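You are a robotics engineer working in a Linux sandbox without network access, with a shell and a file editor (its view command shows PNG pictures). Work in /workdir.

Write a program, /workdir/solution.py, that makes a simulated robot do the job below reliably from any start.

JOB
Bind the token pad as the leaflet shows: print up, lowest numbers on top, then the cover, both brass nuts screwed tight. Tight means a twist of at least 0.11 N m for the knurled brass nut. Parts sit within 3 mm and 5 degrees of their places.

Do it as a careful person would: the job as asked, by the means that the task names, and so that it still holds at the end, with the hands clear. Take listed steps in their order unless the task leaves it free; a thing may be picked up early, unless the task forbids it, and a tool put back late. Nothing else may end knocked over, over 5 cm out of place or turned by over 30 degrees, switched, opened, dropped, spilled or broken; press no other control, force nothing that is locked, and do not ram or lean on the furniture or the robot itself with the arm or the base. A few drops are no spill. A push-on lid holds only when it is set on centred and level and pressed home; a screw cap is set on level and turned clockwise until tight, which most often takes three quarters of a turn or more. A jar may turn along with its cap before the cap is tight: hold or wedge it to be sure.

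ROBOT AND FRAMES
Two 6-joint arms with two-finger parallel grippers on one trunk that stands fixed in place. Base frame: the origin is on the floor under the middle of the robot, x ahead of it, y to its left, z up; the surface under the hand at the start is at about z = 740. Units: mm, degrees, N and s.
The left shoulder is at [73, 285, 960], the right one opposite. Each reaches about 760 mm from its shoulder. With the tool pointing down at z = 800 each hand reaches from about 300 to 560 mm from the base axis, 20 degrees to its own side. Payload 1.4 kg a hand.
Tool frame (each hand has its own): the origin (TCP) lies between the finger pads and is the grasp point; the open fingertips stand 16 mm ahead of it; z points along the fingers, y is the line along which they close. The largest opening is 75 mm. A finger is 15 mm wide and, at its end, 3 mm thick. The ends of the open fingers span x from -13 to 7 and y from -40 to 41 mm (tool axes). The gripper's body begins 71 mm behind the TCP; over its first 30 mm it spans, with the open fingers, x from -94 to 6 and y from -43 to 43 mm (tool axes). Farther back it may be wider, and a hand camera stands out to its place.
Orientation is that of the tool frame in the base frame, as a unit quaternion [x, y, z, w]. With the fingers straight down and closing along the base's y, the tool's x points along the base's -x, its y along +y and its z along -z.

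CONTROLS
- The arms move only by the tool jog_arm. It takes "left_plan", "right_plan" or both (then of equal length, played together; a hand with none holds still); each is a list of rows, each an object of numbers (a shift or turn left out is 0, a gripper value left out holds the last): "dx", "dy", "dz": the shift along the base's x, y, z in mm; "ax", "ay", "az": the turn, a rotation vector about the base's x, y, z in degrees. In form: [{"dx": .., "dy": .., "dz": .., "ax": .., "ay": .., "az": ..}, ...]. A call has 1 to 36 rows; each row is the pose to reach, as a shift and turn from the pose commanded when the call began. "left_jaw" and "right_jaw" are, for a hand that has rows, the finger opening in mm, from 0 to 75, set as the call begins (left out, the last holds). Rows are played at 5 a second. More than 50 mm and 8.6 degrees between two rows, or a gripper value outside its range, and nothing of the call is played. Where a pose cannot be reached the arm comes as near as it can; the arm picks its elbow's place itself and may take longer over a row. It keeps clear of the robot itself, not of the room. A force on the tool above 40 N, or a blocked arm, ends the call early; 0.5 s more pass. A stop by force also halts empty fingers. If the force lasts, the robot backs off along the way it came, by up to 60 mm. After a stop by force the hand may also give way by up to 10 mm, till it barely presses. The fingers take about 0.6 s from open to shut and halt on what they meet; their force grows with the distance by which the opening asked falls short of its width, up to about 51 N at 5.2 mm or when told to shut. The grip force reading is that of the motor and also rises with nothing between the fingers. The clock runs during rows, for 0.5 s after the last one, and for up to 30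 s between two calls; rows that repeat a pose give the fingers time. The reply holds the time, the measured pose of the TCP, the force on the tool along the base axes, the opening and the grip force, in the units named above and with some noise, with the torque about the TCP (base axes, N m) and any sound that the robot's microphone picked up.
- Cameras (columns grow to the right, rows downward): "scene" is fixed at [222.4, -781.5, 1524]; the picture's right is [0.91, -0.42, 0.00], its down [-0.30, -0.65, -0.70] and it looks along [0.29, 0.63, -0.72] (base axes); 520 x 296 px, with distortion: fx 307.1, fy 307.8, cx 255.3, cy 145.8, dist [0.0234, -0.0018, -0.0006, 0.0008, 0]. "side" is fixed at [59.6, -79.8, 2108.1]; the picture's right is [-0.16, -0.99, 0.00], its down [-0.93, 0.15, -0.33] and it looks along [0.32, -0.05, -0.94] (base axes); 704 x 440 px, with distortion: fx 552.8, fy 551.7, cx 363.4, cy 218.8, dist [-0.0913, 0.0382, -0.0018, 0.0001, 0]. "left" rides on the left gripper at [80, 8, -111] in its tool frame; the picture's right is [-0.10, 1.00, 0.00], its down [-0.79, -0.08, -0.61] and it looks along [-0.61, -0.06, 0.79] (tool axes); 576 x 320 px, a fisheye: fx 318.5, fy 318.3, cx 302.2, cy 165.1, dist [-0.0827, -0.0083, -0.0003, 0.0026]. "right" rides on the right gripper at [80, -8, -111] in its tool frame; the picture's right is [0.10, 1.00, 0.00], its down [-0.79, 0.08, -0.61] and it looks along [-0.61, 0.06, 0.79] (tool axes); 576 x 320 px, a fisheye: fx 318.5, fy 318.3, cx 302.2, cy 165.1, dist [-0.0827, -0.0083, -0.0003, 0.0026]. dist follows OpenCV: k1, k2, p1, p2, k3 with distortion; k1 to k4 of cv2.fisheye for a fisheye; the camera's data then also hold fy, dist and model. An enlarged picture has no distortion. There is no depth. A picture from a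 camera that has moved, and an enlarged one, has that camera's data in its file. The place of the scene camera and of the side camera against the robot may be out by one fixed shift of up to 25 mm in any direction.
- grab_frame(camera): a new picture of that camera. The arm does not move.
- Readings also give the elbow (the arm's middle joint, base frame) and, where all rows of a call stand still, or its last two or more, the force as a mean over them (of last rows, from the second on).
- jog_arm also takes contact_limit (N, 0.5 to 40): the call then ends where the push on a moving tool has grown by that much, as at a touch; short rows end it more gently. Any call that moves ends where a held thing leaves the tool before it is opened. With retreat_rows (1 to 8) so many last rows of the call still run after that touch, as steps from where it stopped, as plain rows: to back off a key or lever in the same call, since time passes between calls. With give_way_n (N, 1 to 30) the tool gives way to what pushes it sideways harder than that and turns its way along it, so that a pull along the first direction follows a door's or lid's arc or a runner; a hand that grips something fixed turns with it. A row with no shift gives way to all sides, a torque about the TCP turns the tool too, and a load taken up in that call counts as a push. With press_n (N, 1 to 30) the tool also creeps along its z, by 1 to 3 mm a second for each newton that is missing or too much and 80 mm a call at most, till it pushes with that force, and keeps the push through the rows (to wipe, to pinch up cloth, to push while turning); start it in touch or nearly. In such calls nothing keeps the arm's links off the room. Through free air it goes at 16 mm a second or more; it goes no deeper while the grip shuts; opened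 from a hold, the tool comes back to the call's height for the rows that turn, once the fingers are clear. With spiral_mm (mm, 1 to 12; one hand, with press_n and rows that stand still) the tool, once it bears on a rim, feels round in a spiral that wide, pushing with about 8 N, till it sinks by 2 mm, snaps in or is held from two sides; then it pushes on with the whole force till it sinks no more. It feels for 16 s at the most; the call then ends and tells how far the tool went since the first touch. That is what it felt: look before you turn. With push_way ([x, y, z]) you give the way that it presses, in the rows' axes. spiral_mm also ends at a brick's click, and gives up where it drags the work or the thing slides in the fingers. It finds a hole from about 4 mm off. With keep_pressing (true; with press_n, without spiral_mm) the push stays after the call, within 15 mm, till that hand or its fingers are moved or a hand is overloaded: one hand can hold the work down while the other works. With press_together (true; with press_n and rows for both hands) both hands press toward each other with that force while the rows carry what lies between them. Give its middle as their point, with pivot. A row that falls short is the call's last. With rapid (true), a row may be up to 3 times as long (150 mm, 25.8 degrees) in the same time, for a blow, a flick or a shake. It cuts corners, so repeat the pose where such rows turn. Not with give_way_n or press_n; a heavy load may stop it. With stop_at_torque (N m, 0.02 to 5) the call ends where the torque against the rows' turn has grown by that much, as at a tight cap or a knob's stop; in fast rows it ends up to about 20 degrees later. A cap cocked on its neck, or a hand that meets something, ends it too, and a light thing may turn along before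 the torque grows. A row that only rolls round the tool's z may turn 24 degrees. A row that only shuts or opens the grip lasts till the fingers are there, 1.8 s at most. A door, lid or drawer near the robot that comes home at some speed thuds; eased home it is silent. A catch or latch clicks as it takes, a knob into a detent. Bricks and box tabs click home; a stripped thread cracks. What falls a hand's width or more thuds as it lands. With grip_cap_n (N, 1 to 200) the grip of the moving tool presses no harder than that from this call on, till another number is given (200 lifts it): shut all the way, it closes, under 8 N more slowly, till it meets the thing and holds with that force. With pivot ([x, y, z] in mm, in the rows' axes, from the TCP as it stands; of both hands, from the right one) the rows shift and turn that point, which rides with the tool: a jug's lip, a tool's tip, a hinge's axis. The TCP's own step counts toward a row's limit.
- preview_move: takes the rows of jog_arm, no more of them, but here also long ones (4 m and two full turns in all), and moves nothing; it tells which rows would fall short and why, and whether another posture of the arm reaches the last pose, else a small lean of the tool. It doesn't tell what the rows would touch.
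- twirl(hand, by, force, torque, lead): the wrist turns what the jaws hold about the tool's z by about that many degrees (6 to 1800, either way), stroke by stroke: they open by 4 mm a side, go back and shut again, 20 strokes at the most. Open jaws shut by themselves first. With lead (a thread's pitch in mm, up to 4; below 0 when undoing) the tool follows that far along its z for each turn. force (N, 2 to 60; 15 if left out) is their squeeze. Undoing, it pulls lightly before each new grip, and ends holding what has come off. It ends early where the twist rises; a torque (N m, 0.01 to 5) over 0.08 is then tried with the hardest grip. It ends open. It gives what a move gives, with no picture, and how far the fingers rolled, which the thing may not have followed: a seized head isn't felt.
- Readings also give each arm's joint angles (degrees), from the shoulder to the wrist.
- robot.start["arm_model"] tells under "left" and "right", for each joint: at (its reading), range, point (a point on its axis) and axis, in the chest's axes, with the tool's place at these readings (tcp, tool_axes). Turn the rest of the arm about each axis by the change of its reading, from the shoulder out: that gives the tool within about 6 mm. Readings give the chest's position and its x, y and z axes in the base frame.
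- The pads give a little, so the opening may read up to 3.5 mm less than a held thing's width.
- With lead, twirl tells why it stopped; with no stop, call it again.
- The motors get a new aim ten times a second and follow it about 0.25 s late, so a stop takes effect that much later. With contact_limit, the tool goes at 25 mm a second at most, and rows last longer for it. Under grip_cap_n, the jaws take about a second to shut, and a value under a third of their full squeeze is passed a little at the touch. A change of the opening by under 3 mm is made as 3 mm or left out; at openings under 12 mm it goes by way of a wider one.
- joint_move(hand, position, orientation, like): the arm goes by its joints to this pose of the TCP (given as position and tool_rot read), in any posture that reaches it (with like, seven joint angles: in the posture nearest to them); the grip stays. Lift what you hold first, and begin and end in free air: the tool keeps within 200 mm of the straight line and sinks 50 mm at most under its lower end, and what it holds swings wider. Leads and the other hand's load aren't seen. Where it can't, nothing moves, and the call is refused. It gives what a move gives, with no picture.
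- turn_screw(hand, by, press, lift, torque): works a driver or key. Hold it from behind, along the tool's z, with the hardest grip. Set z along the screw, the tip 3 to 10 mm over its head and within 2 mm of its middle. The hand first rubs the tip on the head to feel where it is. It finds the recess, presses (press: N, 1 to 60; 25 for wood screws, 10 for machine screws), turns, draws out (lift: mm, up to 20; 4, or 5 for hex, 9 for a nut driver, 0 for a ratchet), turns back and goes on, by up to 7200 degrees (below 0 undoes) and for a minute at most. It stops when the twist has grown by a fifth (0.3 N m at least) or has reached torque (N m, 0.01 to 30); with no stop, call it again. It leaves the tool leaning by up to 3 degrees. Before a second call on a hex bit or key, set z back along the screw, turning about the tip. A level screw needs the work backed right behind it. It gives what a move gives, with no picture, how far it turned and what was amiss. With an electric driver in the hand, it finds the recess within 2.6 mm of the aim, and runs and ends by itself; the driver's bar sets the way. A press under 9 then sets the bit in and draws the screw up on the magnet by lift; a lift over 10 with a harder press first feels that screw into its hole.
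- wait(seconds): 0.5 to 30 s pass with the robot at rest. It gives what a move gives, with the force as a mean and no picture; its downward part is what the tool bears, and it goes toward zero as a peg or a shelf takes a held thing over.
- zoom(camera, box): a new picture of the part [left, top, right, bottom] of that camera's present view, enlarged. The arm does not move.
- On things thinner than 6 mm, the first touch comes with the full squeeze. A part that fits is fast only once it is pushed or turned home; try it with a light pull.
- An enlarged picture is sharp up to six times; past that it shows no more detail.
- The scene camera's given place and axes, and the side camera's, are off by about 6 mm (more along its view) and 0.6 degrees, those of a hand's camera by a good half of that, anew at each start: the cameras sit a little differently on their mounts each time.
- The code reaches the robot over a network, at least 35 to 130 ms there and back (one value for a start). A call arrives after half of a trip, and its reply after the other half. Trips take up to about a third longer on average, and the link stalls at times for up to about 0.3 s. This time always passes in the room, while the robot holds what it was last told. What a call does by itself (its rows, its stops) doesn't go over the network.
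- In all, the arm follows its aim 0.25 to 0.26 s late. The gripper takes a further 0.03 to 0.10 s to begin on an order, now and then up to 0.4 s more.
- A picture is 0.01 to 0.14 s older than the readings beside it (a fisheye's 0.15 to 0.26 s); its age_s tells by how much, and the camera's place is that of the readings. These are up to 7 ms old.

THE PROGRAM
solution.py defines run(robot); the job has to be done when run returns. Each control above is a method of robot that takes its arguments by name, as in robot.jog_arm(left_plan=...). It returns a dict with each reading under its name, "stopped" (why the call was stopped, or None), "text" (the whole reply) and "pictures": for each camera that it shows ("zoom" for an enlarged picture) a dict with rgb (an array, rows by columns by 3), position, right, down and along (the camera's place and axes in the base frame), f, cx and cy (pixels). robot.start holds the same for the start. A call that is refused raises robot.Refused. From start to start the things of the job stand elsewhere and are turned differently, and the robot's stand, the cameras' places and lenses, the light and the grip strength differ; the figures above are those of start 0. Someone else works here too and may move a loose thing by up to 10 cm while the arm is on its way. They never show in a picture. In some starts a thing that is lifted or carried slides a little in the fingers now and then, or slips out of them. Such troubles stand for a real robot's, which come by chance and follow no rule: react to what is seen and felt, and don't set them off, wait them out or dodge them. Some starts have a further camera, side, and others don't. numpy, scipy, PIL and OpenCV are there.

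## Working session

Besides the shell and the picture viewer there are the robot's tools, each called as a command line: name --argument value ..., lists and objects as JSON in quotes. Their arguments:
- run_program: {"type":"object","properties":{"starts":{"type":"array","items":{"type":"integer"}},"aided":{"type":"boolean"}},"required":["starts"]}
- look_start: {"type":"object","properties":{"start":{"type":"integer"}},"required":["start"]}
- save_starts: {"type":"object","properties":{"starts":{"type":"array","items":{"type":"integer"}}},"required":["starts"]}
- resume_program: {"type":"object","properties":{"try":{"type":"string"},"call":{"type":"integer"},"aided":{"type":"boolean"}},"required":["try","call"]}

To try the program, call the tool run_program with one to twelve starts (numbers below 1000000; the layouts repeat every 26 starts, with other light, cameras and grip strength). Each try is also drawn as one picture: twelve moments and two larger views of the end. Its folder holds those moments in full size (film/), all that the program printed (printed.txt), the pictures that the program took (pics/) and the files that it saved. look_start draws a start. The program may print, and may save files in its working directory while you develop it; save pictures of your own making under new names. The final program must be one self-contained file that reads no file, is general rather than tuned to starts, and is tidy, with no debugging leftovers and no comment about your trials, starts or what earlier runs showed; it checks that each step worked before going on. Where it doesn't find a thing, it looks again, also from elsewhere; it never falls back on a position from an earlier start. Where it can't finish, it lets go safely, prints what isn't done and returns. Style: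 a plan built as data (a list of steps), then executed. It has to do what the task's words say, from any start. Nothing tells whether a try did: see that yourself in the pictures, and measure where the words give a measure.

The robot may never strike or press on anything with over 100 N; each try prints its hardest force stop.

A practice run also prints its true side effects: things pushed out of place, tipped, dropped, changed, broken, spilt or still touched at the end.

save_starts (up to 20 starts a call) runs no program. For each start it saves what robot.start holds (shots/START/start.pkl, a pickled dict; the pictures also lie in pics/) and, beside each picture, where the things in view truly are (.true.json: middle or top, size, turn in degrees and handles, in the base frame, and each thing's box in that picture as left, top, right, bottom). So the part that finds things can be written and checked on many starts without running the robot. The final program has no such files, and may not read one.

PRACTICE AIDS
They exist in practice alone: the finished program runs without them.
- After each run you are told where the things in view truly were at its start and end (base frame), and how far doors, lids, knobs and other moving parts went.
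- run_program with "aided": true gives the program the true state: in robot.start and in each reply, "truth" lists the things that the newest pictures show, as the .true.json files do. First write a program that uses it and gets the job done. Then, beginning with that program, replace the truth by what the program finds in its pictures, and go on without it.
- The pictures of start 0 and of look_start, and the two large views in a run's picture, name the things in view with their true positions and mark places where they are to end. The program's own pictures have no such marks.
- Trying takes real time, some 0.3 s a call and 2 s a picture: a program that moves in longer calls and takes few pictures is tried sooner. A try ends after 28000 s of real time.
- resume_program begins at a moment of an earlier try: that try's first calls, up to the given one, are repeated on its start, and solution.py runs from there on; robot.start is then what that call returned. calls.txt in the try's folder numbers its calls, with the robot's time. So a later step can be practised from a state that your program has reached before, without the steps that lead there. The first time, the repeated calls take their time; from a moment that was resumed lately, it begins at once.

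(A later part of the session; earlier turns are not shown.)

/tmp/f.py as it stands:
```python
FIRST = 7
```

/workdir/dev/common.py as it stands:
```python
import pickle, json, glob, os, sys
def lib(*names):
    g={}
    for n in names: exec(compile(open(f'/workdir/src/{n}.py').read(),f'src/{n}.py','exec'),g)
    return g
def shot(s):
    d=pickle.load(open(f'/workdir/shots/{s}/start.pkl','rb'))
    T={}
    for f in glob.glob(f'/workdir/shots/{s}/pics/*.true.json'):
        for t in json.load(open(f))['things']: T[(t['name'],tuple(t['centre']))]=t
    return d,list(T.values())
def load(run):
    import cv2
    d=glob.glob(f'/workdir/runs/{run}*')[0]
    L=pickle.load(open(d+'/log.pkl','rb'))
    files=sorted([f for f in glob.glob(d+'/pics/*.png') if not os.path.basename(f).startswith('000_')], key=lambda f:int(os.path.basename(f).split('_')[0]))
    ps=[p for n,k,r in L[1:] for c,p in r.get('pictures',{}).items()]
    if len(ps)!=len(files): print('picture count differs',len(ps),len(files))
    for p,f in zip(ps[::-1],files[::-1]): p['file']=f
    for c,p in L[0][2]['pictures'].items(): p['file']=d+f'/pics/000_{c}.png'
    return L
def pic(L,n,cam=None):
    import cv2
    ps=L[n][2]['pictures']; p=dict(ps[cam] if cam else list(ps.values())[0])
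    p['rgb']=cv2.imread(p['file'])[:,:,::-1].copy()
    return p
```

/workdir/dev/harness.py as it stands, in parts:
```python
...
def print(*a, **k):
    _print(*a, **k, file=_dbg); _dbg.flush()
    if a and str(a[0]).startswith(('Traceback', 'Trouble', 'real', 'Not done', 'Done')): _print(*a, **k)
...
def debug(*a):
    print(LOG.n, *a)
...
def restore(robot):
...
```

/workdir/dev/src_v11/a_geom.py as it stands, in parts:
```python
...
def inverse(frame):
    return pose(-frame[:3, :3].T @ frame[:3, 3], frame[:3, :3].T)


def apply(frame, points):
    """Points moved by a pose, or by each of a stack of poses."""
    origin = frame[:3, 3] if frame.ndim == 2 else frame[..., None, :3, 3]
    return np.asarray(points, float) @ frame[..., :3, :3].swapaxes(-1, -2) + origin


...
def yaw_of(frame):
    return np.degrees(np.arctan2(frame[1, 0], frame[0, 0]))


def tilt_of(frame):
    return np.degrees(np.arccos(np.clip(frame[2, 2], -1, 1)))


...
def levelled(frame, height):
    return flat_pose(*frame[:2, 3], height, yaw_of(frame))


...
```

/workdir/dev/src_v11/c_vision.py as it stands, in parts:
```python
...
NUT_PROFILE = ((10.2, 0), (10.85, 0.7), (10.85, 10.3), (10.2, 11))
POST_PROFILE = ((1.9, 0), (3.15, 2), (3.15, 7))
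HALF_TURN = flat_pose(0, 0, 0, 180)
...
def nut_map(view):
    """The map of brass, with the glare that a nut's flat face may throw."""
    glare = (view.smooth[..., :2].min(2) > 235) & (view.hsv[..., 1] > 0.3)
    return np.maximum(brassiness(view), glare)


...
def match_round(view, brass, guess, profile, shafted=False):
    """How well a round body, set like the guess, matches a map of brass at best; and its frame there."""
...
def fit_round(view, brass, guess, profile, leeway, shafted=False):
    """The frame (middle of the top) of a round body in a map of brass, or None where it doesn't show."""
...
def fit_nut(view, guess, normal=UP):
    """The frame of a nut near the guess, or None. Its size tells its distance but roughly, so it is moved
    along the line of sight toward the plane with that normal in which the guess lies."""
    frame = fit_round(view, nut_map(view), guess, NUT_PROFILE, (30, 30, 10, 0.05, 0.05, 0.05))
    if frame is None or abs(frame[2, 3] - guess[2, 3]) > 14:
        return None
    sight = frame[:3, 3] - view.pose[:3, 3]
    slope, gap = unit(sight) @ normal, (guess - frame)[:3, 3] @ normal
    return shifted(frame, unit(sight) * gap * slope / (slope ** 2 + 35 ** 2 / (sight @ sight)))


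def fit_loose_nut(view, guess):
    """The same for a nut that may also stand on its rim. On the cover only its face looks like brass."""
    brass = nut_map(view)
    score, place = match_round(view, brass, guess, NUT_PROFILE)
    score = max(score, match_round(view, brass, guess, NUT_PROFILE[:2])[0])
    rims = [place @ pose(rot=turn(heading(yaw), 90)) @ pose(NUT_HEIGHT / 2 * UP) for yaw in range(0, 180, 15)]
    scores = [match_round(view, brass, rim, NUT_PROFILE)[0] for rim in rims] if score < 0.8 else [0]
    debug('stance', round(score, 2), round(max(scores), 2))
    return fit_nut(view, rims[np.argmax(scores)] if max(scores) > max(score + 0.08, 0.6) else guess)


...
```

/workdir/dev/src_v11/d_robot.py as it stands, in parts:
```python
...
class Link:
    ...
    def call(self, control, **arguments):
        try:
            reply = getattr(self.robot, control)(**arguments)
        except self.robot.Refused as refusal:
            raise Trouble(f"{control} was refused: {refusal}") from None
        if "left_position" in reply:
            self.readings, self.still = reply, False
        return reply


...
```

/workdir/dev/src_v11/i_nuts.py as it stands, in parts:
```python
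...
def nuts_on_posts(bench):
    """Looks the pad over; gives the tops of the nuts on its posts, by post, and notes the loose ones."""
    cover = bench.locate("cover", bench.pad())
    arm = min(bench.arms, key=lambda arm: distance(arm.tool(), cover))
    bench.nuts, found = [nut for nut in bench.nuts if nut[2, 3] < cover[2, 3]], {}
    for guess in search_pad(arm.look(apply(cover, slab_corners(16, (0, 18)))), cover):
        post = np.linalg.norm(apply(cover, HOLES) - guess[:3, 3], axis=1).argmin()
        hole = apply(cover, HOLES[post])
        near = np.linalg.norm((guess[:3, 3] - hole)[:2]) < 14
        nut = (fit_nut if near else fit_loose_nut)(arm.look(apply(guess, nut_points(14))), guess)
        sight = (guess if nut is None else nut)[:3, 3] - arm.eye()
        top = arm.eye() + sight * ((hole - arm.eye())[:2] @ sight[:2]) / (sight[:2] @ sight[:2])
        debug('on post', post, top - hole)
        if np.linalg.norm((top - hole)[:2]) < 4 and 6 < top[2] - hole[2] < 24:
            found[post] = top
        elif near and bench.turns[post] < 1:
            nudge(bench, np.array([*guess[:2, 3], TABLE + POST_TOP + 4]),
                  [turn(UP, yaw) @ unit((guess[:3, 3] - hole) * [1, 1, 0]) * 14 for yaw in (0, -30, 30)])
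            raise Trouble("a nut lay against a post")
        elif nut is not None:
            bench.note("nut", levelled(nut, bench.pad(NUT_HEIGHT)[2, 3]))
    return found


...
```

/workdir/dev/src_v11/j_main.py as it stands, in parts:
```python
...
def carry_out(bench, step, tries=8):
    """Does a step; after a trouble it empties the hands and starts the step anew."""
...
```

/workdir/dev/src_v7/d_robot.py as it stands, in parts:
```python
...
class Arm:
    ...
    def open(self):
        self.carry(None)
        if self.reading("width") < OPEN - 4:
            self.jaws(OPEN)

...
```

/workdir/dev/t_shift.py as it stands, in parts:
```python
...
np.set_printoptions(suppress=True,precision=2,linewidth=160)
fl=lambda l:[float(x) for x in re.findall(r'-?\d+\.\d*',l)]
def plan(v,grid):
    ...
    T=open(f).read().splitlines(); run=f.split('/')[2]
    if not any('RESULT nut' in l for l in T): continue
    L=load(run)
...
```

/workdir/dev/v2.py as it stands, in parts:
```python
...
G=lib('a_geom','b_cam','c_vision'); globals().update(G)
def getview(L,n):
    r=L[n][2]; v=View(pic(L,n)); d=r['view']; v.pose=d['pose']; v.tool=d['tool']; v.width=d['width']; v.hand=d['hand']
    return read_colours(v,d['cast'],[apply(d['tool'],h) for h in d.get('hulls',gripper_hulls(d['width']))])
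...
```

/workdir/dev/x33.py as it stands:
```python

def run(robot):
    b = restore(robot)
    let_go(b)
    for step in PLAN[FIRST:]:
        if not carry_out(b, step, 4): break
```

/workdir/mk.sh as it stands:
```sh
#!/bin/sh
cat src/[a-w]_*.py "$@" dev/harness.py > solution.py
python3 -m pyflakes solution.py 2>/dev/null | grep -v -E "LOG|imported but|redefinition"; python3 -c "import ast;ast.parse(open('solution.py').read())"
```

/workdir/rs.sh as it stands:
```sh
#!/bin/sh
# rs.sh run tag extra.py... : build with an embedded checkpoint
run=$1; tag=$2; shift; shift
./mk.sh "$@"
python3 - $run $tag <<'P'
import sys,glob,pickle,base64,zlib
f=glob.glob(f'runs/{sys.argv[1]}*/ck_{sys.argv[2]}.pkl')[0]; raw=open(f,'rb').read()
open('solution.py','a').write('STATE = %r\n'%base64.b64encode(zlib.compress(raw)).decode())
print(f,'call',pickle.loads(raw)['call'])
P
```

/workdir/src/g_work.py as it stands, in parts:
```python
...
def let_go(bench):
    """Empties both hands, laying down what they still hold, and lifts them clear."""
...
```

resume_program --try "073_start104" --call 831 --aided true

```text
start 104: the program ran to its end; ended at 1469 s after 28 calls; force stops 0; side effects: vr pad nut0 is still touched; picture: runs/079_start104/film.png
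truly, at the start (base frame, mm): back board middle [491.0, -178.0, 767.0], turned -77.0 degrees; blue token wad middle [608.0, 23.0, 745.0], turned -124.0 degrees; green token wad middle [320.0, -291.0, 745.0], turned 174.0 degrees; yellow token wad middle [329.0, -62.0, 745.0], turned 60.0 degrees; pink token wad middle [480.0, -463.0, 745.0], turned -11.0 degrees; red pad cover middle [601.0, -179.0, 755.0], turned -84.0 degrees; knurled brass nut middle [648.0, 178.0, 745.0], turned -53.0 degrees; knurled brass nut middle [663.0, -483.0, 745.0], turned 33.0 degrees
truly, at the end (base frame, mm): back board middle [471.0, -175.0, 767.0], turned 111.0 degrees; blue token wad middle [471.0, -175.0, 749.0], turned 111.0 degrees; green token wad middle [471.0, -175.0, 759.0], turned 111.0 degrees; yellow token wad middle [471.0, -175.0, 769.0], turned 111.0 degrees; pink token wad middle [471.0, -175.0, 779.0], turned 111.0 degrees; red pad cover middle [471.0, -175.0, 785.0], turned 111.0 degrees; knurled brass nut middle [438.0, -135.0, 800.0], turned 151.0 degrees; knurled brass nut middle [473.0, -230.0, 792.0], turned -26.0 degrees; cover rest middle [601.0, -179.0, 747.0], turned -85.0 degrees; leaflet middle [816.0, -121.0, 873.0], turned -94.0 degrees
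real 62 calls 28
```

```bash
cd /workdir && cut -c1-300 runs/079_start104/dbg.txt
```

```text
0 start [ 436.44 -136.12  810.87] [-0.4 -0.3  3.4] 19.4
1 TRUTH [('back b', [470.0, -175.0, 767.0], 111.0), ('knurle', [436.0, -134.0, 800.0], 151.0), ('knurle', [473.0, -229.0, 792.0], -25.0)]
2 out 3 0 [ 436.75 -136.42  810.86] [-2.2 -1.1  3. ] 19.4
4 out 3 90 [ 436.34 -135.01  810.76] [-2.4 -1.   2.4] 19.4
6 out 3 180 [ 436.43 -136.03  810.53] [1.3 1.6 4.7] 19.4
8 out 3 270 [ 437.13 -136.83  810.74] [-1.3 -1.1  4.5] 19.4
9 back [ 437.14 -136.53  810.7 ] [-2.4 -0.9  3.1] 19.4
10 TRUTH [('back b', [470.0, -175.0, 767.0], 111.0), ('knurle', [436.0, -134.0, 800.0], 151.0), ('knurle', [473.0, -229.0, 792.0], -25.0)]
11 out 5 0 [ 437.67 -136.42  810.48] [-2.9 -0.5  3.7] 19.4
13 out 5 90 [ 436.24 -134.21  810.54] [-1.4 -1.   3.7] 19.4
15 out 5 180 [ 436.21 -135.43  810.69] [1.3 0.6 4.9] 19.4
17 out 5 270 [ 437.23 -136.63  810.62] [0.6 1.2 4.1] 19.4
18 back [ 437.13 -136.12  810.62] [-1.3 -0.8  3.1] 19.4
19 TRUTH [('back b', [470.0, -175.0, 767.0], 111.0), ('knurle', [437.0, -135.0, 800.0], 151.0), ('knurle', [473.0, -229.0, 792.0], -26.0)]
20 out 7 0 [ 438.26 -136.52  810.56] [-3.3 -0.8  3.3] 19.4
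22 out 7 90 [ 436.83 -134.    810.61] [-2.  -2.2  3. ] 19.4
24 out 7 180 [ 436.68 -135.13  810.84] [1.5 0.8 4.9] 19.4
26 out 7 270 [ 438.03 -137.45  810.7 ] [1.1 2.3 4.1] 19.4
27 back [ 437.33 -135.83  810.65] [-3.8 -0.8  2. ] 19.4
28 TRUTH [('back b', [471.0, -175.0, 767.0], 111.0), ('knurle', [438.0, -135.0, 800.0], 151.0), ('knurle', [473.0, -230.0, 792.0], -26.0)]
real 62 calls 28
```

```bash
cd /workdir/dev && cat > t_nutx.py <<'P'
from v2 import *
import re
np.set_printoptions(suppress=True,precision=2,linewidth=160)
fl=lambda l:[float(x) for x in re.findall(r'-?\d+\.\d*',l)]
R=[]
for f in sorted(glob.glob('../runs/0[4-7]*/dbg.txt')):
    T=open(f).read().splitlines(); run=f.split('/')[2]
    if int(run[:3])<47 or not any('RESULT nut' in l for l in T): continue
    L=pickle.load(open(f.replace('dbg.txt','log.pkl'),'rb'))
    for i,l in enumerate(T):
        if 'RESULT nut' not in l: continue
        rs=[x for x in T[max(i-45,0):i] if ' round ' in x]
        ps=[x for x in rs if ' 795.  ]' in x]
        post=np.array(fl(ps[-1])[:3]); n1=int(rs[-1].split()[0]); nut=np.array(fl(rs[-1])[:3])
        tool=L[n1][2]['view']['tool']; n2=int(l.split()[0])
        hand=L[n1][2]['view']['hand']
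        mv=np.array(L[n2][2][hand+'_position'])-np.array(L[n1-1][2][hand+'_position'])
        j=max(k for k in range(i) if ' shut ' in T[k])
        zs=[fl(x)[2]-751 for x in T[j-6:j+2] if ' round ' in x][-3:]
        inh=[apply(inverse(L[int(x.split()[0])][2]['view']['tool']),fl(x)[:3]) for x in T[j:i] if ' round ' in x and ' 795.  ]' not in x]
        miss=np.append(fl(l)[:2],0)@tool[:3,:3]; raw=((post-nut-mv)*[1,1,0])@tool[:3,:3]
        R.append((fl(l)[2],run,miss[:2],raw[:2],np.array(zs),np.array(inh)[:,0], 'BAD' if any('Trouble' in x for x in T[i+1:i+9]) else ''))
R.sort(key=lambda r:r[0])
for r in R[:14]+R[-8:]: print(*r)
X=np.array([[r[0],*r[2],*r[3]] for r in R]); print(len(X)); print(X.mean(0),X.std(0)); print(np.corrcoef(X.T)[0])
Z=np.array([r[4] for r in R if len(r[4])==3 and abs(r[4]).max()<6]); print(Z.mean(0),Z.std(0),np.corrcoef(Z.T))
P
python3 t_nutx.py
```

```text
Traceback (most recent call last):
  File "/workdir/dev/t_nutx.py", line 14, in <module>
    post=np.array(fl(ps[-1])[:3]); n1=int(rs[-1].split()[0]); nut=np.array(fl(rs[-1])[:3])
                     ~~^^^^
IndexError: list index out of range
```

```bash
cd /workdir/dev && sed -i "s/^        post=np.array(fl(ps\[-1\])/        if not ps: continue\n        post=np.array(fl(ps[-1])/" t_nutx.py && python3 t_nutx.py
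```

```text
1.13 070_start92 [-0.58  0.42] [-0.93  0.42] [-1.88 -2.    0.07] [-0.05 -0.43 -0.22  0.3 ] 
1.5 073_start104 [-0.61  0.43] [-1.57  0.51] [1.93 1.53 0.52] [-1.25 -1.64 -1.16 -0.79] BAD
1.52 047_start48 [-0.9  -2.15] [-0.86 -2.15] [-3.08 -1.83  0.57] [1.43 0.96 1.42 1.32] 
1.57 070_start81 [0.48 0.03] [-0.57 -0.01] [ 0.28 -0.18  1.03] [ 0.29 -0.01  0.43  1.05] 
1.57 077_start104 [-0.16  0.05] [-0.58  0.07] [ 1.67  1.21 -0.66] [-1.99 -1.98 -2.11 -1.17] 
1.6 077_start104 [ 0.45 -0.42] [-0.86 -0.29] [1.82 1.25 1.25] [1.62 1.5  2.01 1.69 2.09] BAD
1.61 047_start51 [-0.05  0.39] [-0.61  0.39] [0.83 0.74 0.79] [0.47 0.46 0.09 0.78] 
1.81 047_start40 [-0.21 -1.  ] [-0.5  -1.02] [-0.24 -0.32  0.01] [-0.54 -0.45  0.09 -0.07] 
1.81 047_start49 [ 0.24 -0.08] [-0.07 -0.11] [ 0.   -2.58 -0.48] [-1.64 -2.1  -1.42 -1.21] 
1.81 070_start90 [0.04 1.  ] [-0.72  1.03] [-1.36 -0.39  0.4 ] [-0.21 -0.32  0.04  0.43] 
1.82 070_start83 [1.06 1.13] [0.49 1.18] [-3.13 -1.82 -1.43] [-1.66 -1.91 -1.01 -0.25] 
1.97 055_start53 [-0.17  1.46] [-1.61  1.43] [-0.41 -0.43  0.63] [1.32 0.67 0.72 2.52] 
2.05 070_start91 [0.49 0.25] [1.12 0.16] [-3.21 -2.65 -1.23] [-0.13 -0.06 -0.47  0.44] 
2.13 070_start87 [0.39 0.3 ] [0.59 0.28] [-2.72 -2.06 -1.36] [-1.21 -1.49 -0.49 -0.35] 
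3.51 064_start61 [ 1.03 -0.62] [ 1.01 -0.62] [-1.8  -0.88 -0.92] [ 0.14 -0.39  0.08  0.36] 
3.54 064_start59 [1.39 0.93] [1.5  0.91] [-0.57 -2.38 -1.1 ] [0.24 0.09 0.11 0.27] 
3.57 070_start82 [0.12 0.14] [0.95 0.08] [-1.02 -0.6  -0.57] [-0.17 -1.26 -0.64 -1.01] 
3.58 070_start90 [0.61 0.43] [0.88 0.49] [ 0.28 -0.05 -1.35] [-0.05 -0.43 -1.37 -0.37] 
3.62 064_start58 [-0.62 -0.25] [-1.58 -0.21] [-0.45 -0.78  0.56] [ 0.96 -0.16  0.58  1.22] 
3.89 047_start32 [0.45 0.51] [0.4  0.56] [-1.4 -1.  -1.3] [-2.58 -2.82 -1.98 -2.08] 
3.97 064_start58 [0.34 0.04] [0.12 0.11] [-3.06 -2.06 -0.44] [-2.65 -2.31 -2.81 -2.85] 
4.68 064_start64 [ 0.29 -0.36] [-2.6  -0.01] [-2.02 -2.04 -2.51] [-1.44 -1.44 -0.08  3.52] 
82
[2.69 0.31 0.2  0.02 0.22] [0.65 0.46 0.57 0.81 0.58]
[ 1.    0.32 -0.03  0.24 -0.  ]
[-0.91 -0.9  -0.24] [1.49 1.17 1.02] [[1.   0.64 0.35]
 [0.64 1.   0.36]
 [0.35 0.36 1.  ]]
```

```bash
cd /workdir/dev && cat >> t_nutx.py <<'P'
Q=np.array([[r[0], r[5][-1]+r[3][0]-r[2][0], *r[5][:3], r[5][-1]] for r in R if len(r[5])>=4])
# columns: z, corrected x, raw x (table, lifted, vantage, hover)
D=Q[:,2:]-Q[:,1:2]; ok=abs(D).max(1)<2.0
print(ok.sum(),'mean',D[ok].mean(0),'std',D[ok].std(0)); print(np.corrcoef(np.c_[Q[ok,0],D[ok]].T))
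for k in range(4): print(k,np.polyfit(D[ok,k],Q[ok,0],1))
print('all',np.polyfit(D[ok].mean(1),Q[ok,0],1), np.corrcoef(D[ok].mean(1),Q[ok,0])[0,1])
P
python3 t_nutx.py | tail -12
```

```text
 [0.35 0.36 1.  ]]
81 mean [-0.14 -0.44 -0.12  0.26] std [0.58 0.52 0.62 0.57]
[[ 1.   -0.17 -0.21 -0.19 -0.27]
 [-0.17  1.    0.5   0.36  0.07]
 [-0.21  0.5   1.    0.31  0.32]
 [-0.19  0.36  0.31  1.    0.31]
 [-0.27  0.07  0.32  0.31  1.  ]]
0 [-0.18  2.64]
1 [-0.25  2.55]
2 [-0.19  2.64]
3 [-0.29  2.74]
all [-0.47  2.61] -0.3021985148704734
```

```bash
cd /workdir && cat > dev/x35.py <<'P'

def run(robot):
    b = restore(robot)
    debug(b.pad()[:3, 3], yaw_of(b.pad()))
    b.slabs['cover'] = b.pad(3)
    let_go(b)
    carry_out(b, PLAN[6], 4)
P
./rs.sh 073_start97 pink5 dev/x35.py
```

```text
runs/073_start97/ck_pink5.pkl call 421
```

resume_program --try "072_start97" --call 478

```text
start 97: the program ran to its end; ended at 937 s after 96 calls; force stops 0; side effects: none; picture: runs/080_start97/film.png
truly, at the start (base frame, mm): back board middle [485.0, 65.0, 767.0], turned -132.0 degrees; blue token wad middle [615.0, 340.0, 745.0], turned -54.0 degrees; green token wad middle [364.0, -203.0, 745.0], turned -73.0 degrees; yellow token wad middle [404.0, 311.0, 745.0], turned -74.0 degrees; pink token wad middle [617.0, -106.0, 745.0], turned 44.0 degrees; red pad cover middle [635.0, 130.0, 755.0], turned -62.0 degrees; knurled brass nut middle [490.0, 337.0, 745.0], turned -36.0 degrees; knurled brass nut middle [254.0, 30.0, 745.0], turned -75.0 degrees; cover rest middle [635.0, 130.0, 747.0], turned -62.0 degrees
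truly, at the end (base frame, mm): back board middle [393.0, 88.0, 767.0], turned 60.0 degrees; blue token wad middle [393.0, 88.0, 749.0], turned 60.0 degrees; green token wad middle [394.0, 88.0, 759.0], turned 60.0 degrees; yellow token wad middle [394.0, 87.0, 769.0], turned 60.0 degrees; pink token wad middle [394.0, 88.0, 779.0], turned 60.0 degrees; red pad cover middle [393.0, 88.0, 785.0], turned 60.0 degrees; knurled brass nut middle [490.0, 337.0, 745.0], turned -36.0 degrees; knurled brass nut middle [254.0, 30.0, 745.0], turned -75.0 degrees; cover rest middle [635.0, 131.0, 747.0], turned -62.0 degrees
real 130 calls 96
```

```bash
cd /workdir && grep -v -E " cal |settle|round" runs/080_start97/dbg.txt | cut -c1-170 | head -70
```

```text
0 [404.83  83.73 783.7 ] 59.868329910762924
3 fit cover True [0.58 0.5  0.98 0.98 0.88 0.94] [405.03  76.4  786.76] 60.32 tilt 0.77 [6.   1.   0.09]
3 seat cover [0.11 0.45] 0.7553523544994789 True
3 seat cover [0.11 0.45] 0.7553523544994789 True
3 seat cover [0.11 0.45] 0.7553523544994789 True
6 fit cover True [0.67 1.   0.61 0.95 0.25 0.25] [404.01  76.55 787.32] 60.79 tilt 2.08 [6.   1.   0.09]
6 fit cover True [0.67 1.   0.61 0.95 0.25 0.25] [404.01  76.56 787.31] 60.79 tilt 2.09 [20.    1.    0.09]
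6 fit cover True [0.71 0.12 0.02 0.95 0.06 0.19] [404.82  81.58 785.45] 54.05 tilt 17.95 [20.    0.17  0.11]
6 fit cover True [0.75 1.   0.98 0.95 0.81 0.94] [405.04  76.29 786.9 ] 60.25 tilt 0.66 [20.    1.    0.09]
6 fit cover True [0.67 1.   0.61 0.95 0.25 0.25] [404.01  76.56 787.32] 60.79 tilt 2.08 [20.    1.    0.09]
6 fit cover True [0.71 0.12 0.   0.95 0.06 0.19] [404.95  81.23 785.16] 54.39 tilt 17.18 [20.    0.17  0.11]
6 fit cover True [0.75 1.   0.98 0.95 0.81 0.94] [405.06  76.28 786.89] 60.24 tilt 0.69 [20.    1.    0.09]
6 fit cover False [0.04 0.12 0.2  0.89 0.12 0.19] [401.34  86.47 793.25] 49.19 tilt 51.53 [20.    0.44  0.11]
6 fit cover False [0.04 0.08 0.18 0.86 0.31 0.06] [397.68  88.96 801.16] 49.22 tilt 55.33 [20.    0.47  0.11]
8 unseen cover [0, 1]
11 fit cover True [0.75 1.   0.93 1.   0.69 0.38] [405.59  76.94 786.74] 60.17 tilt 0.23 [6.  1.  0.1]
13 unseen cover [0, 1]
17 fit cover True [1.   1.   1.   1.   0.38 0.81] [405.26  75.83 787.03] 60.17 tilt 0.35 [6.   1.   0.09]
19 unseen cover [0, 1]
20 travel miss [ 0.54  0.5  -5.14  0.22  0.05  0.04]
23 fit cover True [1.   1.   0.95 1.   0.81 0.75] [405.42  76.69 786.72] 60.12 tilt 0.78 [6.   1.   0.09]
25 unseen cover [0, 1]
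25 move cover True left 0 grip [ 0.   0.  12.5] 180 0 to [404.83  83.73 786.7 ] 60 stance 0
28 fit cover True [0.75 1.   0.82 1.   1.   0.38] [405.37  76.96 786.78] 60.19 tilt 0.15 [6.  1.  0.1]
31 fit cover True [0.75 1.   0.82 1.   0.94 0.25] [405.39  77.21 786.72] 60.2 tilt 0.15 [6.  1.  0.1]
32 at grasp [ 0.65 -0.51  1.27  0.14  0.03  0.25] [-0.5  0.8  0.1]
33 shut [-1.13  0.28  0.67  0.32  0.39  0.09] 53.1 16.2
37 fit cover True [0.62 1.   0.7  0.68 0.69 0.38] [402.71  78.48 820.3 ] 60.24 tilt 0.29 []
37 inhand [-0.6   1.46 -0.34 -0.14  0.17  0.05]
41 fit cover True [0.92 1.   0.73 0.66 0.75 0.94] [455.63  21.87 821.13] 59.98 tilt 0.61 []
41 inhand [-0.08 -0.15  0.57 -0.09 -0.26 -0.01]
43 posts 103.8160736481462 [-10.04   3.21  -0.27]
46 close [-0.24  0.49 -0.  ] [ 31.58 -10.36   2.79] [-0.41 -0.03 -0.91]
51 fit cover True [0.58 1.   0.73 0.68 0.75 0.69] [394.42  87.05 802.87] 60.0 tilt 0.2 []
51 inhand [-0.44  0.1  -0.35 -0.07  0.11 -0.08]
54 fit cover True [0.58 1.   0.7  0.68 0.62 0.44] [394.1   88.55 792.08] 60.45 tilt 0.17 []
54 inhand [ 0.71  0.14  0.29  0.17 -0.02 -0.02]
54 RESULT cover PASS [5.81 5.51] [-0.7 -0.3 -0.2]
55 lowered [-0.1   0.3   2.14  0.17  0.04 -0.06] [-0.8  1.3  3.2]
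56 sink 2.6 [-0.  -0.1 -0.1] [-1.5  1.1  3.3]
57 sink 2.5 [ 0.31  0.42 -0.3 ] [-2.2  1.4  5.9]
62 fit cover True [1.  1.  1.  1.  0.5 0.5] [394.07  88.82 788.36] 60.47 tilt 3.75 [6.  1.  0.1]
62 seat cover [2.79 2.51] 3.6955087658578614 True
67 rub [ 0.12 -0.38 -0.67 -0.14 -0.04  0.05] [-1.3  0.2  3.8]
70 drag [-2.61  1.48  0.  ] [-2.41  2.18  0.1 ] [ 3.  -1.6  3.5]
73 drag [ 2.61 -1.48  0.  ] [ 2.3  -2.18  0.21] [-1.6  1.4  3.8]
75 drag [1.48 2.61 0.  ] [ 2.61  3.97 -0.15] [-2.7 -1.4  3.5]
77 drag [-1.48 -2.61  0.  ] [-1.71 -2.96  0.03] [-0.2  2.2  5.7]
80 drag [-2.61  1.48  0.  ] [-2.81  1.54 -0.29] [ 2.8 -0.5  3.2]
84 drag [ 2.61 -1.48  0.  ] [ 2.94 -2.11  0.27] [-2.7  1.8  4.7]
90 fit cover True [0.79 1.   1.   0.98 0.31 0.38] [393.93  87.65 786.31] 60.23 tilt 0.67 [6.   1.   0.09]
90 seat cover [-0.02 -0.36] 0.6608661322178742 True
90 seat cover [-0.02 -0.36] 0.6608661322178742 True
93 fit cover True [0.79 1.   1.   0.95 0.56 0.44] [394.18  87.74 786.39] 60.32 tilt 0.57 [6.   1.   0.09]
95 unseen cover []
96 CHECKPOINT cover6 517
real 130 calls 96
```

```bash
cd /workdir && echo "FIRST = 8" > /tmp/f.py; ./rs.sh 073_start104 first7 dev/x33.py /tmp/f.py
```

```text
runs/073_start104/ck_first7.pkl call 762
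```

resume_program --try "073_start104" --call 858

```text
start 104: the program ran to its end; ended at 1661 s after 114 calls; force stops 0; side effects: none; picture: runs/081_start104/film.png
truly, at the start (base frame, mm): back board middle [491.0, -178.0, 767.0], turned -77.0 degrees; blue token wad middle [608.0, 23.0, 745.0], turned -124.0 degrees; green token wad middle [320.0, -291.0, 745.0], turned 174.0 degrees; yellow token wad middle [329.0, -62.0, 745.0], turned 60.0 degrees; pink token wad middle [480.0, -463.0, 745.0], turned -11.0 degrees; red pad cover middle [601.0, -179.0, 755.0], turned -84.0 degrees; knurled brass nut middle [648.0, 178.0, 745.0], turned -53.0 degrees; knurled brass nut middle [663.0, -483.0, 745.0], turned 33.0 degrees
truly, at the end (base frame, mm): back board middle [470.0, -175.0, 767.0], turned 111.0 degrees; blue token wad middle [470.0, -175.0, 749.0], turned 111.0 degrees; green token wad middle [470.0, -175.0, 759.0], turned 111.0 degrees; yellow token wad middle [471.0, -175.0, 769.0], turned 111.0 degrees; pink token wad middle [471.0, -175.0, 779.0], turned 111.0 degrees; red pad cover middle [471.0, -175.0, 785.0], turned 111.0 degrees; knurled brass nut middle [439.0, -117.0, 792.0], turned 14.0 degrees; knurled brass nut middle [473.0, -229.0, 792.0], turned -26.0 degrees; cover rest middle [601.0, -179.0, 747.0], turned -85.0 degrees; leaflet middle [816.0, -121.0, 873.0], turned -94.0 degrees
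Trouble: a nut lay against a post
Trouble: the nut isn't where it was
Trouble: the nut is nowhere to be seen
Trouble: the nut isn't where it was
real 109 calls 114
```

```bash
cd /workdir && grep -v -E " cal |settle|stroke|regrip|inhand" runs/081_start104/dbg.txt | cut -c1-170 | head -36
```

```text
3 fit cover True [0.79 0.67 0.52 0.98 0.   0.25] [ 470.7  -175.4   786.87] 111.07 tilt 0.04 [0.7  0.94 0.15]
5 round [ 471.49 -230.02  801.38] tilt 0.0 score 0.85 found 0.78 err 0.109
5 on post 0 [-0.   -0.05 10.8 ]
6 round [ 440.49 -121.95  796.65] tilt 0.0 score 0.76 found 0.57 err 0.319
6 on post 1 [-3.3   3.25 28.49]
6 nudge right [ 437.92 -123.72  799.  ] [0.19 0.98 0.  ]
12 drag [ 4.53 23.57  0.  ] [ 5.9  28.3   1.48] [-3.4 -0.9 -0.2]
Trouble: a nut lay against a post
17 fit cover True [0.54 0.67 0.57 0.98 0.   0.5 ] [ 470.83 -175.5   786.94] 110.96 tilt 0.16 [0.7  0.53 0.16]
19 stance 0.85 0
19 round [ 439.61 -117.04  806.83] tilt 0.0 score 0.67 found 0.33 err 0.128
19 on post 1 [-6.34  6.   33.37]
20 round [ 471.57 -230.13  801.57] tilt 0.0 score 0.86 found 0.79 err 0.119
20 on post 0 [-0.   -0.09 10.85]
24 stance 0.0 0.0
28 stance 0.0 0.0
30 stance 0.45 0.46
30 round [ 487.6  -298.52  752.9 ] tilt 0.0 score 0.45 found 0.47 err 0.233
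30 move nut True right 0 grip [0.  0.  8.5] 300 0 to [ 436.36 -133.02  806.  ] 180 stance 0
34 stance 0.0 0.0
Trouble: the nut isn't where it was
37 fit cover True [0.54 0.5  0.57 0.98 0.   0.38] [ 470.72 -175.79  787.02] 110.93 tilt 0.19 [0.7  1.   0.16]
39 stance 0.85 0
39 round [ 440.01 -116.84  805.64] tilt 0.0 score 0.66 found 0.35 err 0.122
39 on post 1 [-6.35  6.07 32.97]
40 round [ 472.27 -230.44  800.26] tilt 0.0 score 0.85 found 0.82 err 0.119
40 on post 0 [-0.   -0.07 11.1 ]
43 stance 0.0 0.0
47 stance 0.0 0.0
52 stance 0.0 0.0
54 stance 0.53 0.5
54 round [422.66 -44.58 752.03] tilt 0.0 score 0.53 found 0.31 err 0.2
57 stance 0.0 0.0
61 stance 0.0 0.0
Trouble: the nut is nowhere to be seen
97 fit cover True [0.54 0.58 0.55 1.   0.   0.56] [ 470.73 -175.39  786.86] 110.93 tilt 0.17 [0.7  0.56 0.16]
```

```bash
cd /workdir/dev; python3 v2.py 081_start104 3 0.65 1.3 17 19 24 28 30 54; sed -n '/^def brassiness/,/^def [a-m]/p;/^def nut_map/,/^def /p' ../src/c_vision.py | head -40
```

```text
def brassiness(view):
    hue, saturation = view.hsv[..., 0], view.hsv[..., 1]
    return np.clip((saturation - 0.48) / 0.28, 0, 1) * np.clip((24 - abs(hue - 40)) / 8, 0, 1)


def nut_map(view):
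def nut_map(view):
    """The map of brass, with the glare that a nut's flat face may throw."""
    """The map of brass, with the glare that a nut's flat face may throw."""
    glare = (view.smooth[..., :2].min(2) > 235) & (view.hsv[..., 1] > 0.3)
    glare = (view.smooth[..., :2].min(2) > 235) & (view.hsv[..., 1] > 0.3)
    return np.maximum(brassiness(view), glare)
    return np.maximum(brassiness(view), glare)




def revolved(profile):
def revolved(profile):
    """Points of a round body, from the radii and depths of its rings."""
    return np.vstack([radius * ring(48) - depth * UP for radius, depth in profile])


def round_outline(view, frame, profile, shafted):
    """The body's outermost points for all directions of the picture, but for those toward its shaft."""
    points, normals = revolved(profile), ring(48)[:, :2]
    if shafted:
        top, below = view.project(apply(frame, [[0, 0, 0], [0, 0, -10]]))
        normals = normals[normals @ unit(below - top) < 0.1]
    pixels = view.project(apply(frame, points))
    outermost = (pixels @ normals.T).argmax(0)
    return points[outermost], pixels[outermost], normals


def pixels_per_mm(view, frame):
    return np.linalg.norm(np.subtract(*view.project([frame[:3, 3], frame[:3, 3] + view.pose[:3, 0]])))


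def match_round(view, brass, guess, profile, shafted=False):
```

View /workdir/dev/t.png

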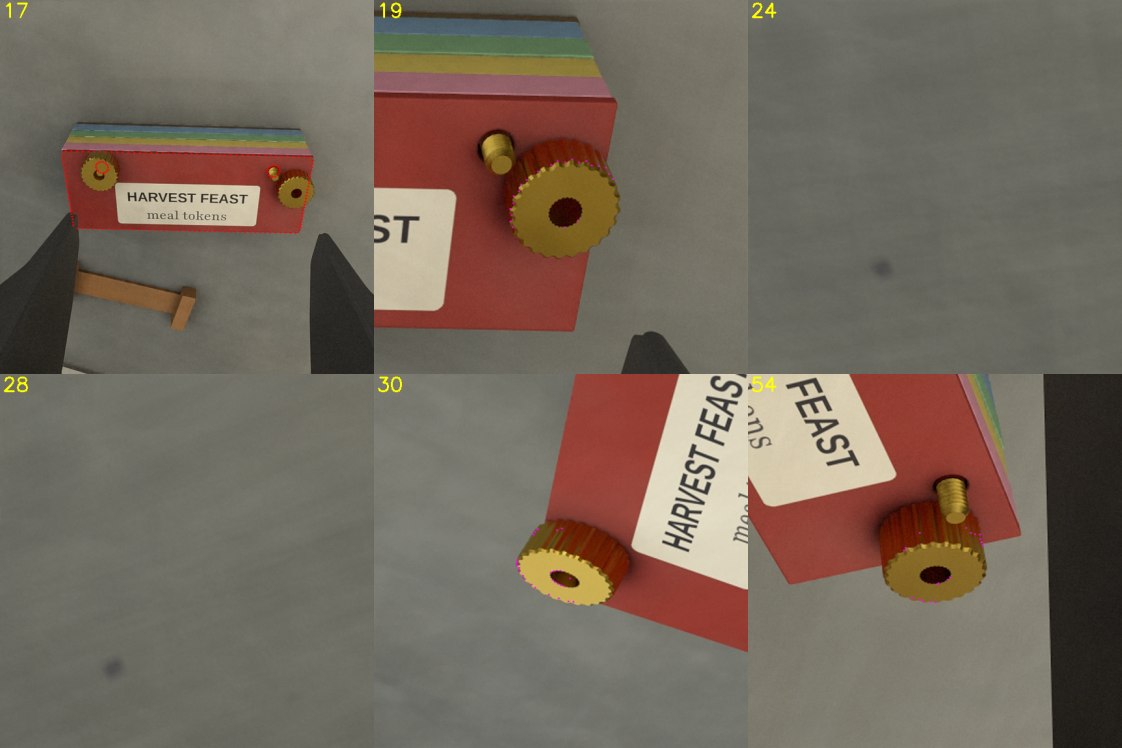

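```bash
cd /workdir/dev && cat > t_face.py <<'P'
from v2 import *
import v2
from multiprocessing import Pool
np.set_printoptions(suppress=True,precision=2,linewidth=160)
G['debug']=lambda *a:None; G['debug_round']=lambda *a:None
def one(run):
    L=load(run); out=[]
    for n,(a,k,r) in enumerate(L):
        for F in r.get('rounds',[])[:1]:
            F=r['view']['pose']@F
            if abs(F[2,3]-795)<0.01 or tilt_of(F)>40: continue
            v=getview(L,n); b=nut_map(v)
            g=levelled(F,797.7) if run.startswith('081') and F[2,3]>780 else F
            s0=match_round(v,b,g,NUT_PROFILE)[0]; s1=match_round(v,b,g,NUT_PROFILE[:2])[0]
            f=fit_round(v,b,g,NUT_PROFILE[:2],(30,30,10,.05,.05,.05)) if s1>s0+0.05 else None
            out.append((run,n,round(float(s0),2),round(float(s1),2),F[:3,3],None if f is None else f[:3,3]))
    return out
runs=['081_start104','073_start104','073_start97','070_start81','070_start84','070_start90','070_start92','064_start58','064_start64']
with Pool(4) as p: R=sum(p.map(one,runs),[])
print(len(R), sum(r[3]>r[2]+0.05 for r in R))
for r in sorted(R,key=lambda r:r[2]-r[3])[:30]: print(*r)
P
timeout 550 python3 t_face.py 2>&1 | grep -v differs
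```

```text
538 176
064_start64 860 0.69 0.93 [386.54  19.16 795.02] [385.76  18.44 796.21]
070_start90 902 0.7 0.93 [384.65  17.25 796.69] [384.26  16.82 797.31]
064_start64 569 0.71 0.93 [276.89 -14.61 799.33] [277.5  -15.07 800.4 ]
064_start58 1461 0.71 0.92 [483.56  85.74 799.9 ] [482.96  85.14 801.08]
064_start58 1440 0.72 0.92 [481.77  86.16 800.84] [481.11  85.51 802.14]
064_start58 1472 0.72 0.92 [484.11  86.83 798.74] [483.33  86.01 800.27]
064_start64 474 0.71 0.91 [275.8  -19.   800.52] [275.8  -18.99 800.52]
064_start64 516 0.73 0.93 [275.78 -16.77 797.96] [275.94 -17.   798.39]
064_start64 536 0.73 0.93 [276.44 -16.01 797.44] [276.12 -15.79 796.83]
064_start64 741 0.73 0.93 [379.46  20.4  799.09] [379.73  20.13 799.65]
064_start64 751 0.73 0.93 [380.15  21.64 798.49] [380.41  21.36 799.07]
064_start64 761 0.73 0.93 [379.98  21.88 797.87] [380.21  21.69 798.28]
064_start64 817 0.73 0.93 [383.29  21.72 797.24] [384.18  20.8  799.12]
064_start64 432 0.67 0.87 [278.4  -19.5  803.55] [277.46 -18.5  801.42]
070_start90 864 0.73 0.92 [385.23  21.26 799.62] [385.34  21.13 799.86]
064_start58 1430 0.72 0.91 [480.6   86.44 801.14] [479.81  85.7  802.58]
064_start58 1451 0.74 0.93 [482.52  86.5  799.56] [481.53  85.52 801.5 ]
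064_start64 424 0.62 0.81 [281.19 -23.15 814.14] [281.55 -23.87 815.23]
064_start64 453 0.69 0.88 [276.98 -19.31 801.47] [276.84 -19.23 801.26]
064_start64 485 0.72 0.91 [275.57 -18.21 799.87] [275.7  -18.3  800.14]
064_start64 495 0.73 0.92 [275.66 -18.42 799.42] [275.69 -18.54 799.59]
064_start64 505 0.73 0.92 [275.45 -18.14 799.09] [275.42 -18.16 799.04]
064_start64 526 0.74 0.93 [276.9  -15.86 797.79] [277.06 -16.04 798.09]
064_start64 721 0.71 0.9 [379.12  20.2  800.11] [379.28  20.05 800.45]
064_start64 772 0.74 0.93 [380.72  22.68 797.15] [380.99  22.37 797.81]
064_start64 782 0.74 0.93 [380.29  22.94 796.21] [380.77  22.47 797.23]
064_start64 861 0.73 0.92 [282.7   -3.86 798.87] [282.45  -4.57 800.19]
064_start64 672 0.64 0.83 [379.59  15.57 810.89] [379.65  15.42 811.14]
070_start81 627 0.73 0.91 [ 427.27 -111.66  799.42] [ 427.74 -112.49  800.76]
070_start90 726 0.69 0.87 [380.15  15.96 803.35] [380.39  15.79 803.81]
```

```bash
cd /workdir && grep -h " stance [0-9.]* [0-9.]*$" runs/0[4-7]*/dbg.txt | awk '{m=($3>$4)?$3:$4; print int(m*20)/20}' | sort -n | uniq -c | tr '\n' ';'; python3 - <<'P'
from dev.sub import sub
sub('src/c_vision.py',
('''    along the line of sight toward the plane with that normal in which the guess lies."""
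    frame = fit_round(view, nut_map(view), guess, NUT_PROFILE, (30, 30, 10, 0.05, 0.05, 0.05))
''','''    along the line of sight toward the plane with that normal in which the guess lies."""
    brass, leeway = nut_map(view), (30, 30, 10, 0.05, 0.05, 0.05)
    frame = fit_round(view, brass, guess, NUT_PROFILE, leeway)
    if frame is None and match_round(view, brass, guess, NUT_FACE)[0] > 0.75:
        frame = fit_round(view, brass, guess, NUT_FACE, leeway)
'''),
('''    """The same for a nut that may also stand on its rim. On the cover only its face looks like brass."""''',
 '''    """The same for a nut that may also stand on its rim."""'''),
("guess, NUT_PROFILE[:2])[0])","guess, NUT_FACE)[0])"),
("""    return fit_nut(view, rims[""","""    if max(score, *scores) < 0.55:
        return None
    return fit_nut(view, rims["""),
("""POST_PROFILE = (""","""NUT_FACE = NUT_PROFILE[:2]      # all that looks like brass where the nut's side mirrors the cover
POST_PROFILE = ("""))
P
./rs.sh 073_start104 first7 dev/x33.py /tmp/f.py
```

```text
      4 0;      1 0.1;      1 0.15;      2 0.2;      1 0.25;      1 0.3;      3 0.35;      3 0.4;     12 0.45;      8 0.5;     13 0.55;      6 0.6;     12 0.65;      5 0.7;     43 0.75;    105 0.8;    210 0.85;    236 0.9;     47 0.95;runs/073_start104/ck_first7.pkl call 762
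```

resume_program --try "073_start104" --call 858

```text
start 104: the program ran to its end; ended at 1964 s after 260 calls; force stops 0; side effects: none; picture: runs/082_start104/film.png
truly, at the start (base frame, mm): back board middle [491.0, -178.0, 767.0], turned -77.0 degrees; blue token wad middle [608.0, 23.0, 745.0], turned -124.0 degrees; green token wad middle [320.0, -291.0, 745.0], turned 174.0 degrees; yellow token wad middle [329.0, -62.0, 745.0], turned 60.0 degrees; pink token wad middle [480.0, -463.0, 745.0], turned -11.0 degrees; red pad cover middle [601.0, -179.0, 755.0], turned -84.0 degrees; knurled brass nut middle [648.0, 178.0, 745.0], turned -53.0 degrees; knurled brass nut middle [663.0, -483.0, 745.0], turned 33.0 degrees
truly, at the end (base frame, mm): back board middle [467.0, -174.0, 767.0], turned 104.0 degrees; blue token wad middle [467.0, -175.0, 749.0], turned 104.0 degrees; green token wad middle [467.0, -174.0, 759.0], turned 104.0 degrees; yellow token wad middle [468.0, -174.0, 769.0], turned 104.0 degrees; pink token wad middle [467.0, -174.0, 779.0], turned 104.0 degrees; red pad cover middle [467.0, -174.0, 785.0], turned 104.0 degrees; knurled brass nut middle [438.0, -128.0, 792.0], turned -10.0 degrees; knurled brass nut middle [463.0, -229.0, 792.0], turned -32.0 degrees; cover rest middle [601.0, -179.0, 747.0], turned -85.0 degrees
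Trouble: a nut lay against a post
Trouble: a nut lay against a post
Trouble: a nut lay against a post
real 518 calls 260
```

```bash
cd /workdir && grep -v -E " cal |settle|stroke|regrip|inhand" runs/082_start104/dbg.txt | cut -c1-170 | head -36
```

```text
3 fit cover True [0.79 0.67 0.48 0.98 0.   0.31] [ 470.67 -175.41  786.87] 111.06 tilt 0.11 [0.7  0.94 0.14]
5 round [ 471.75 -229.97  800.85] tilt 0.0 score 0.86 found 0.79 err 0.111
5 on post 0 [ 0.    0.02 10.81]
6 round [ 440.24 -122.24  797.16] tilt 0.0 score 0.77 found 0.58 err 0.341
6 on post 1 [-3.28  3.22 28.41]
6 nudge right [ 437.89 -123.73  799.  ] [0.19 0.98 0.  ]
11 drag [ 4.5  23.57  0.  ] [ 5.11 28.5   0.07] [-2.2 -1.5 -0.1]
Trouble: a nut lay against a post
17 fit cover True [0.62 0.62 0.55 0.98 0.   0.44] [ 471.   -175.54  786.87] 111.0 tilt 0.11 [0.7  0.5  0.16]
19 round [ 471.9  -230.16  801.28] tilt 0.0 score 0.86 found 0.81 err 0.128
19 on post 0 [-0.   -0.08 10.92]
20 round [ 441.94 -115.59  801.  ] tilt 0.0 score 0.66 found 0.36 err 0.217
20 round [ 437.91 -120.01  802.76] tilt 0.0 score 0.85 found 1.0 err 0.096
20 on post 1 [-5.8   5.57 33.82]
20 nudge right [ 438.7  -119.37  799.  ] [0.16 0.99 0.  ]
24 drag [ 3.82 23.69  0.  ] [ 6.51 27.99 -0.74] [-2.7 -1.2  0. ]
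Trouble: a nut lay against a post
29 fit cover True [0.62 0.62 0.61 0.95 0.   0.44] [ 470.92 -175.8   786.96] 111.0 tilt 0.06 [0.7  1.   0.16]
31 round [ 441.62 -115.87  801.7 ] tilt 0.0 score 0.66 found 0.38 err 0.177
31 round [ 437.9  -120.03  802.71] tilt 0.0 score 0.85 found 1.0 err 0.105
31 on post 1 [-5.9   5.75 34.26]
31 nudge right [ 438.63 -119.62  799.  ] [0.16 0.99 0.  ]
36 drag [ 3.84 23.69  0.  ] [ 6.9 27.8 -0.3] [-1.  -0.1  0.1]
Trouble: a nut lay against a post
41 fit cover True [0.54 0.67 0.5  0.98 0.   0.56] [ 470.97 -175.48  786.93] 110.94 tilt 0.15 [0.7  0.5  0.15]
43 stance 0.85 0
43 round [ 442.65 -112.71  799.5 ] tilt 0.0 score 0.68 found 0.35 err 0.162
43 round [ 438.41 -117.76  802.13] tilt 0.0 score 0.85 found 1.0 err 0.11
43 on post 1 [-6.59  6.19 36.34]
44 round [ 471.81 -230.11  801.29] tilt 0.0 score 0.86 found 0.79 err 0.106
44 on post 0 [-0.   -0.08 10.89]
47 stance 0.84 0
47 round [ 438.62 -116.54  800.56] tilt 0.0 score 0.71 found 0.75 err 0.089
47 move nut True right 1 grip [0.  0.  8.5] 100 0 to [ 436.5 -133.   806. ] 20 stance 0
50 stance 0.86 0
50 round [ 440.18 -117.56  800.24] tilt 0.0 score 0.69 found 0.68 err 0.084
```

```bash
cd /workdir && sed -i 's/near = np.linalg.norm((guess\[:3, 3\] - hole)\[:2\]) < 14/near = np.linalg.norm((guess[:3, 3] - hole)[:2]) < 12/' src/i_nuts.py && grep -n "near = np" src/i_nuts.py && python3 - <<'P'
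import glob,re
for f in sorted(glob.glob('runs/0[4-7]*/dbg.txt')):
    T=open(f).read().splitlines()
    for i,l in enumerate(T):
        m=re.match(r'(\d+) stance ([\d.]+) ([\d.]+)$',l)
        if m and 0.35<=max(float(m[2]),float(m[3]))<0.56:
            ctx=[x for x in T[max(i-4,0):i] if ' move nut' in x]
            print(f.split('/')[1],l,'|',T[i+1][:95],'LINEUP' if ctx else '')
P
```

```text
45:        near = np.linalg.norm((guess[:3, 3] - hole)[:2]) < 12
059_start54 64 stance 0.5 0.39 | 64 round [ 407.48 -302.21  750.88] tilt 0.0 score 0.5 found 0.47 err 0.428 
059_start54 148 stance 0.5 0.39 | 148 round [ 407.46 -301.83  751.77] tilt 0.0 score 0.5 found 0.39 err 0.297 
059_start54 152 stance 0.49 0.46 | 152 round [ 379.92 -323.68  751.07] tilt 0.0 score 0.49 found 0.42 err 0.198 
059_start54 157 stance 0.29 0.35 | 159 stance 0.93 0 
059_start54 213 stance 0.5 0.4 | 213 round [ 404.51 -301.61  755.81] tilt 0.0 score 0.5 found 0.42 err 0.355 
059_start54 217 stance 0.49 0.49 | 217 round [ 380.08 -323.41  752.34] tilt 0.0 score 0.49 found 0.44 err 0.156 
059_start54 218 stance 0.44 0.48 | 218 round [ 380.26 -325.82  752.96] tilt 0.0 score 0.44 found 0.36 err 0.173 
059_start54 273 stance 0.5 0.4 | 273 round [ 403.23 -300.55  759.05] tilt 0.0 score 0.5 found 0.43 err 0.295 
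059_start54 277 stance 0.49 0.48 | 277 round [ 379.13 -323.39  756.  ] tilt 0.0 score 0.49 found 0.4 err 0.179 
059_start54 278 stance 0.44 0.5 | 278 round [ 380.3  -316.41  749.69] tilt 0.0 score 0.44 found 0.47 err 0.237 
059_start54 289 stance 0.4 0.39 | 289 round [ 393.6  -298.77  753.13] tilt 0.0 score 0.4 found 0.6 err 0.245 
059_start54 290 stance 0.41 0.39 | 290 round [ 394.25 -296.18  755.34] tilt 0.0 score 0.41 found 0.54 err 0.287 
059_start54 293 stance 0.38 0.49 | 293 round [ 395.43 -310.33  753.65] tilt 0.0 score 0.38 found 0.38 err 0.169 LINEUP
059_start54 302 stance 0.44 0.38 | 302 round [ 401.77 -303.4   751.21] tilt 0.0 score 0.44 found 0.6 err 0.307 
059_start54 306 stance 0.43 0.52 | 306 round [ 388.   -308.39  747.62] tilt 0.0 score 0.43 found 0.51 err 0.273 LINEUP
059_start54 307 stance 0.43 0.51 | 307 round [ 388.33 -308.66  746.28] tilt 0.0 score 0.43 found 0.51 err 0.291 LINEUP
059_start54 315 stance 0.48 0.39 | 315 round [ 406.07 -299.85  749.81] tilt 0.0 score 0.48 found 0.53 err 0.41 
059_start54 424 stance 0.48 0.39 | 424 round [ 403.84 -300.23  753.19] tilt 0.0 score 0.48 found 0.43 err 0.398 
059_start54 482 stance 0.48 0.39 | 482 round [ 404.25 -300.44  752.42] tilt 0.0 score 0.48 found 0.43 err 0.377 
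059_start54 539 stance 0.48 0.39 | 539 round [ 404.62 -300.82  752.94] tilt 0.0 score 0.48 found 0.47 err 0.436 
060_start54 132 stance 0.46 0.51 | 132 round [ 360.67 -301.76  752.73] tilt 0.0 score 0.46 found 0.46 err 0.272 
060_start54 146 stance 0.32 0.46 | 150 stance 0.37 0.58 
060_start54 163 stance 0.32 0.47 | 167 stance 0.38 0.59 
060_start54 180 stance 0.33 0.49 | 184 stance 0.37 0.58 
062_start54 67 stance 0.28 0.39 | 69 stance 0.92 0 
064_start62 64 stance 0.27 0.37 | 68 fit blue True [1. 1. 1. 1. 1. 1.] [321.23  36.4  750.59] -39.64 tilt 0.28 [6.   0.61 0.11] 
```

```bash
cd /workdir && cp -r src dev/src_v12 && ./mk.sh
```

```text
(no output)
```

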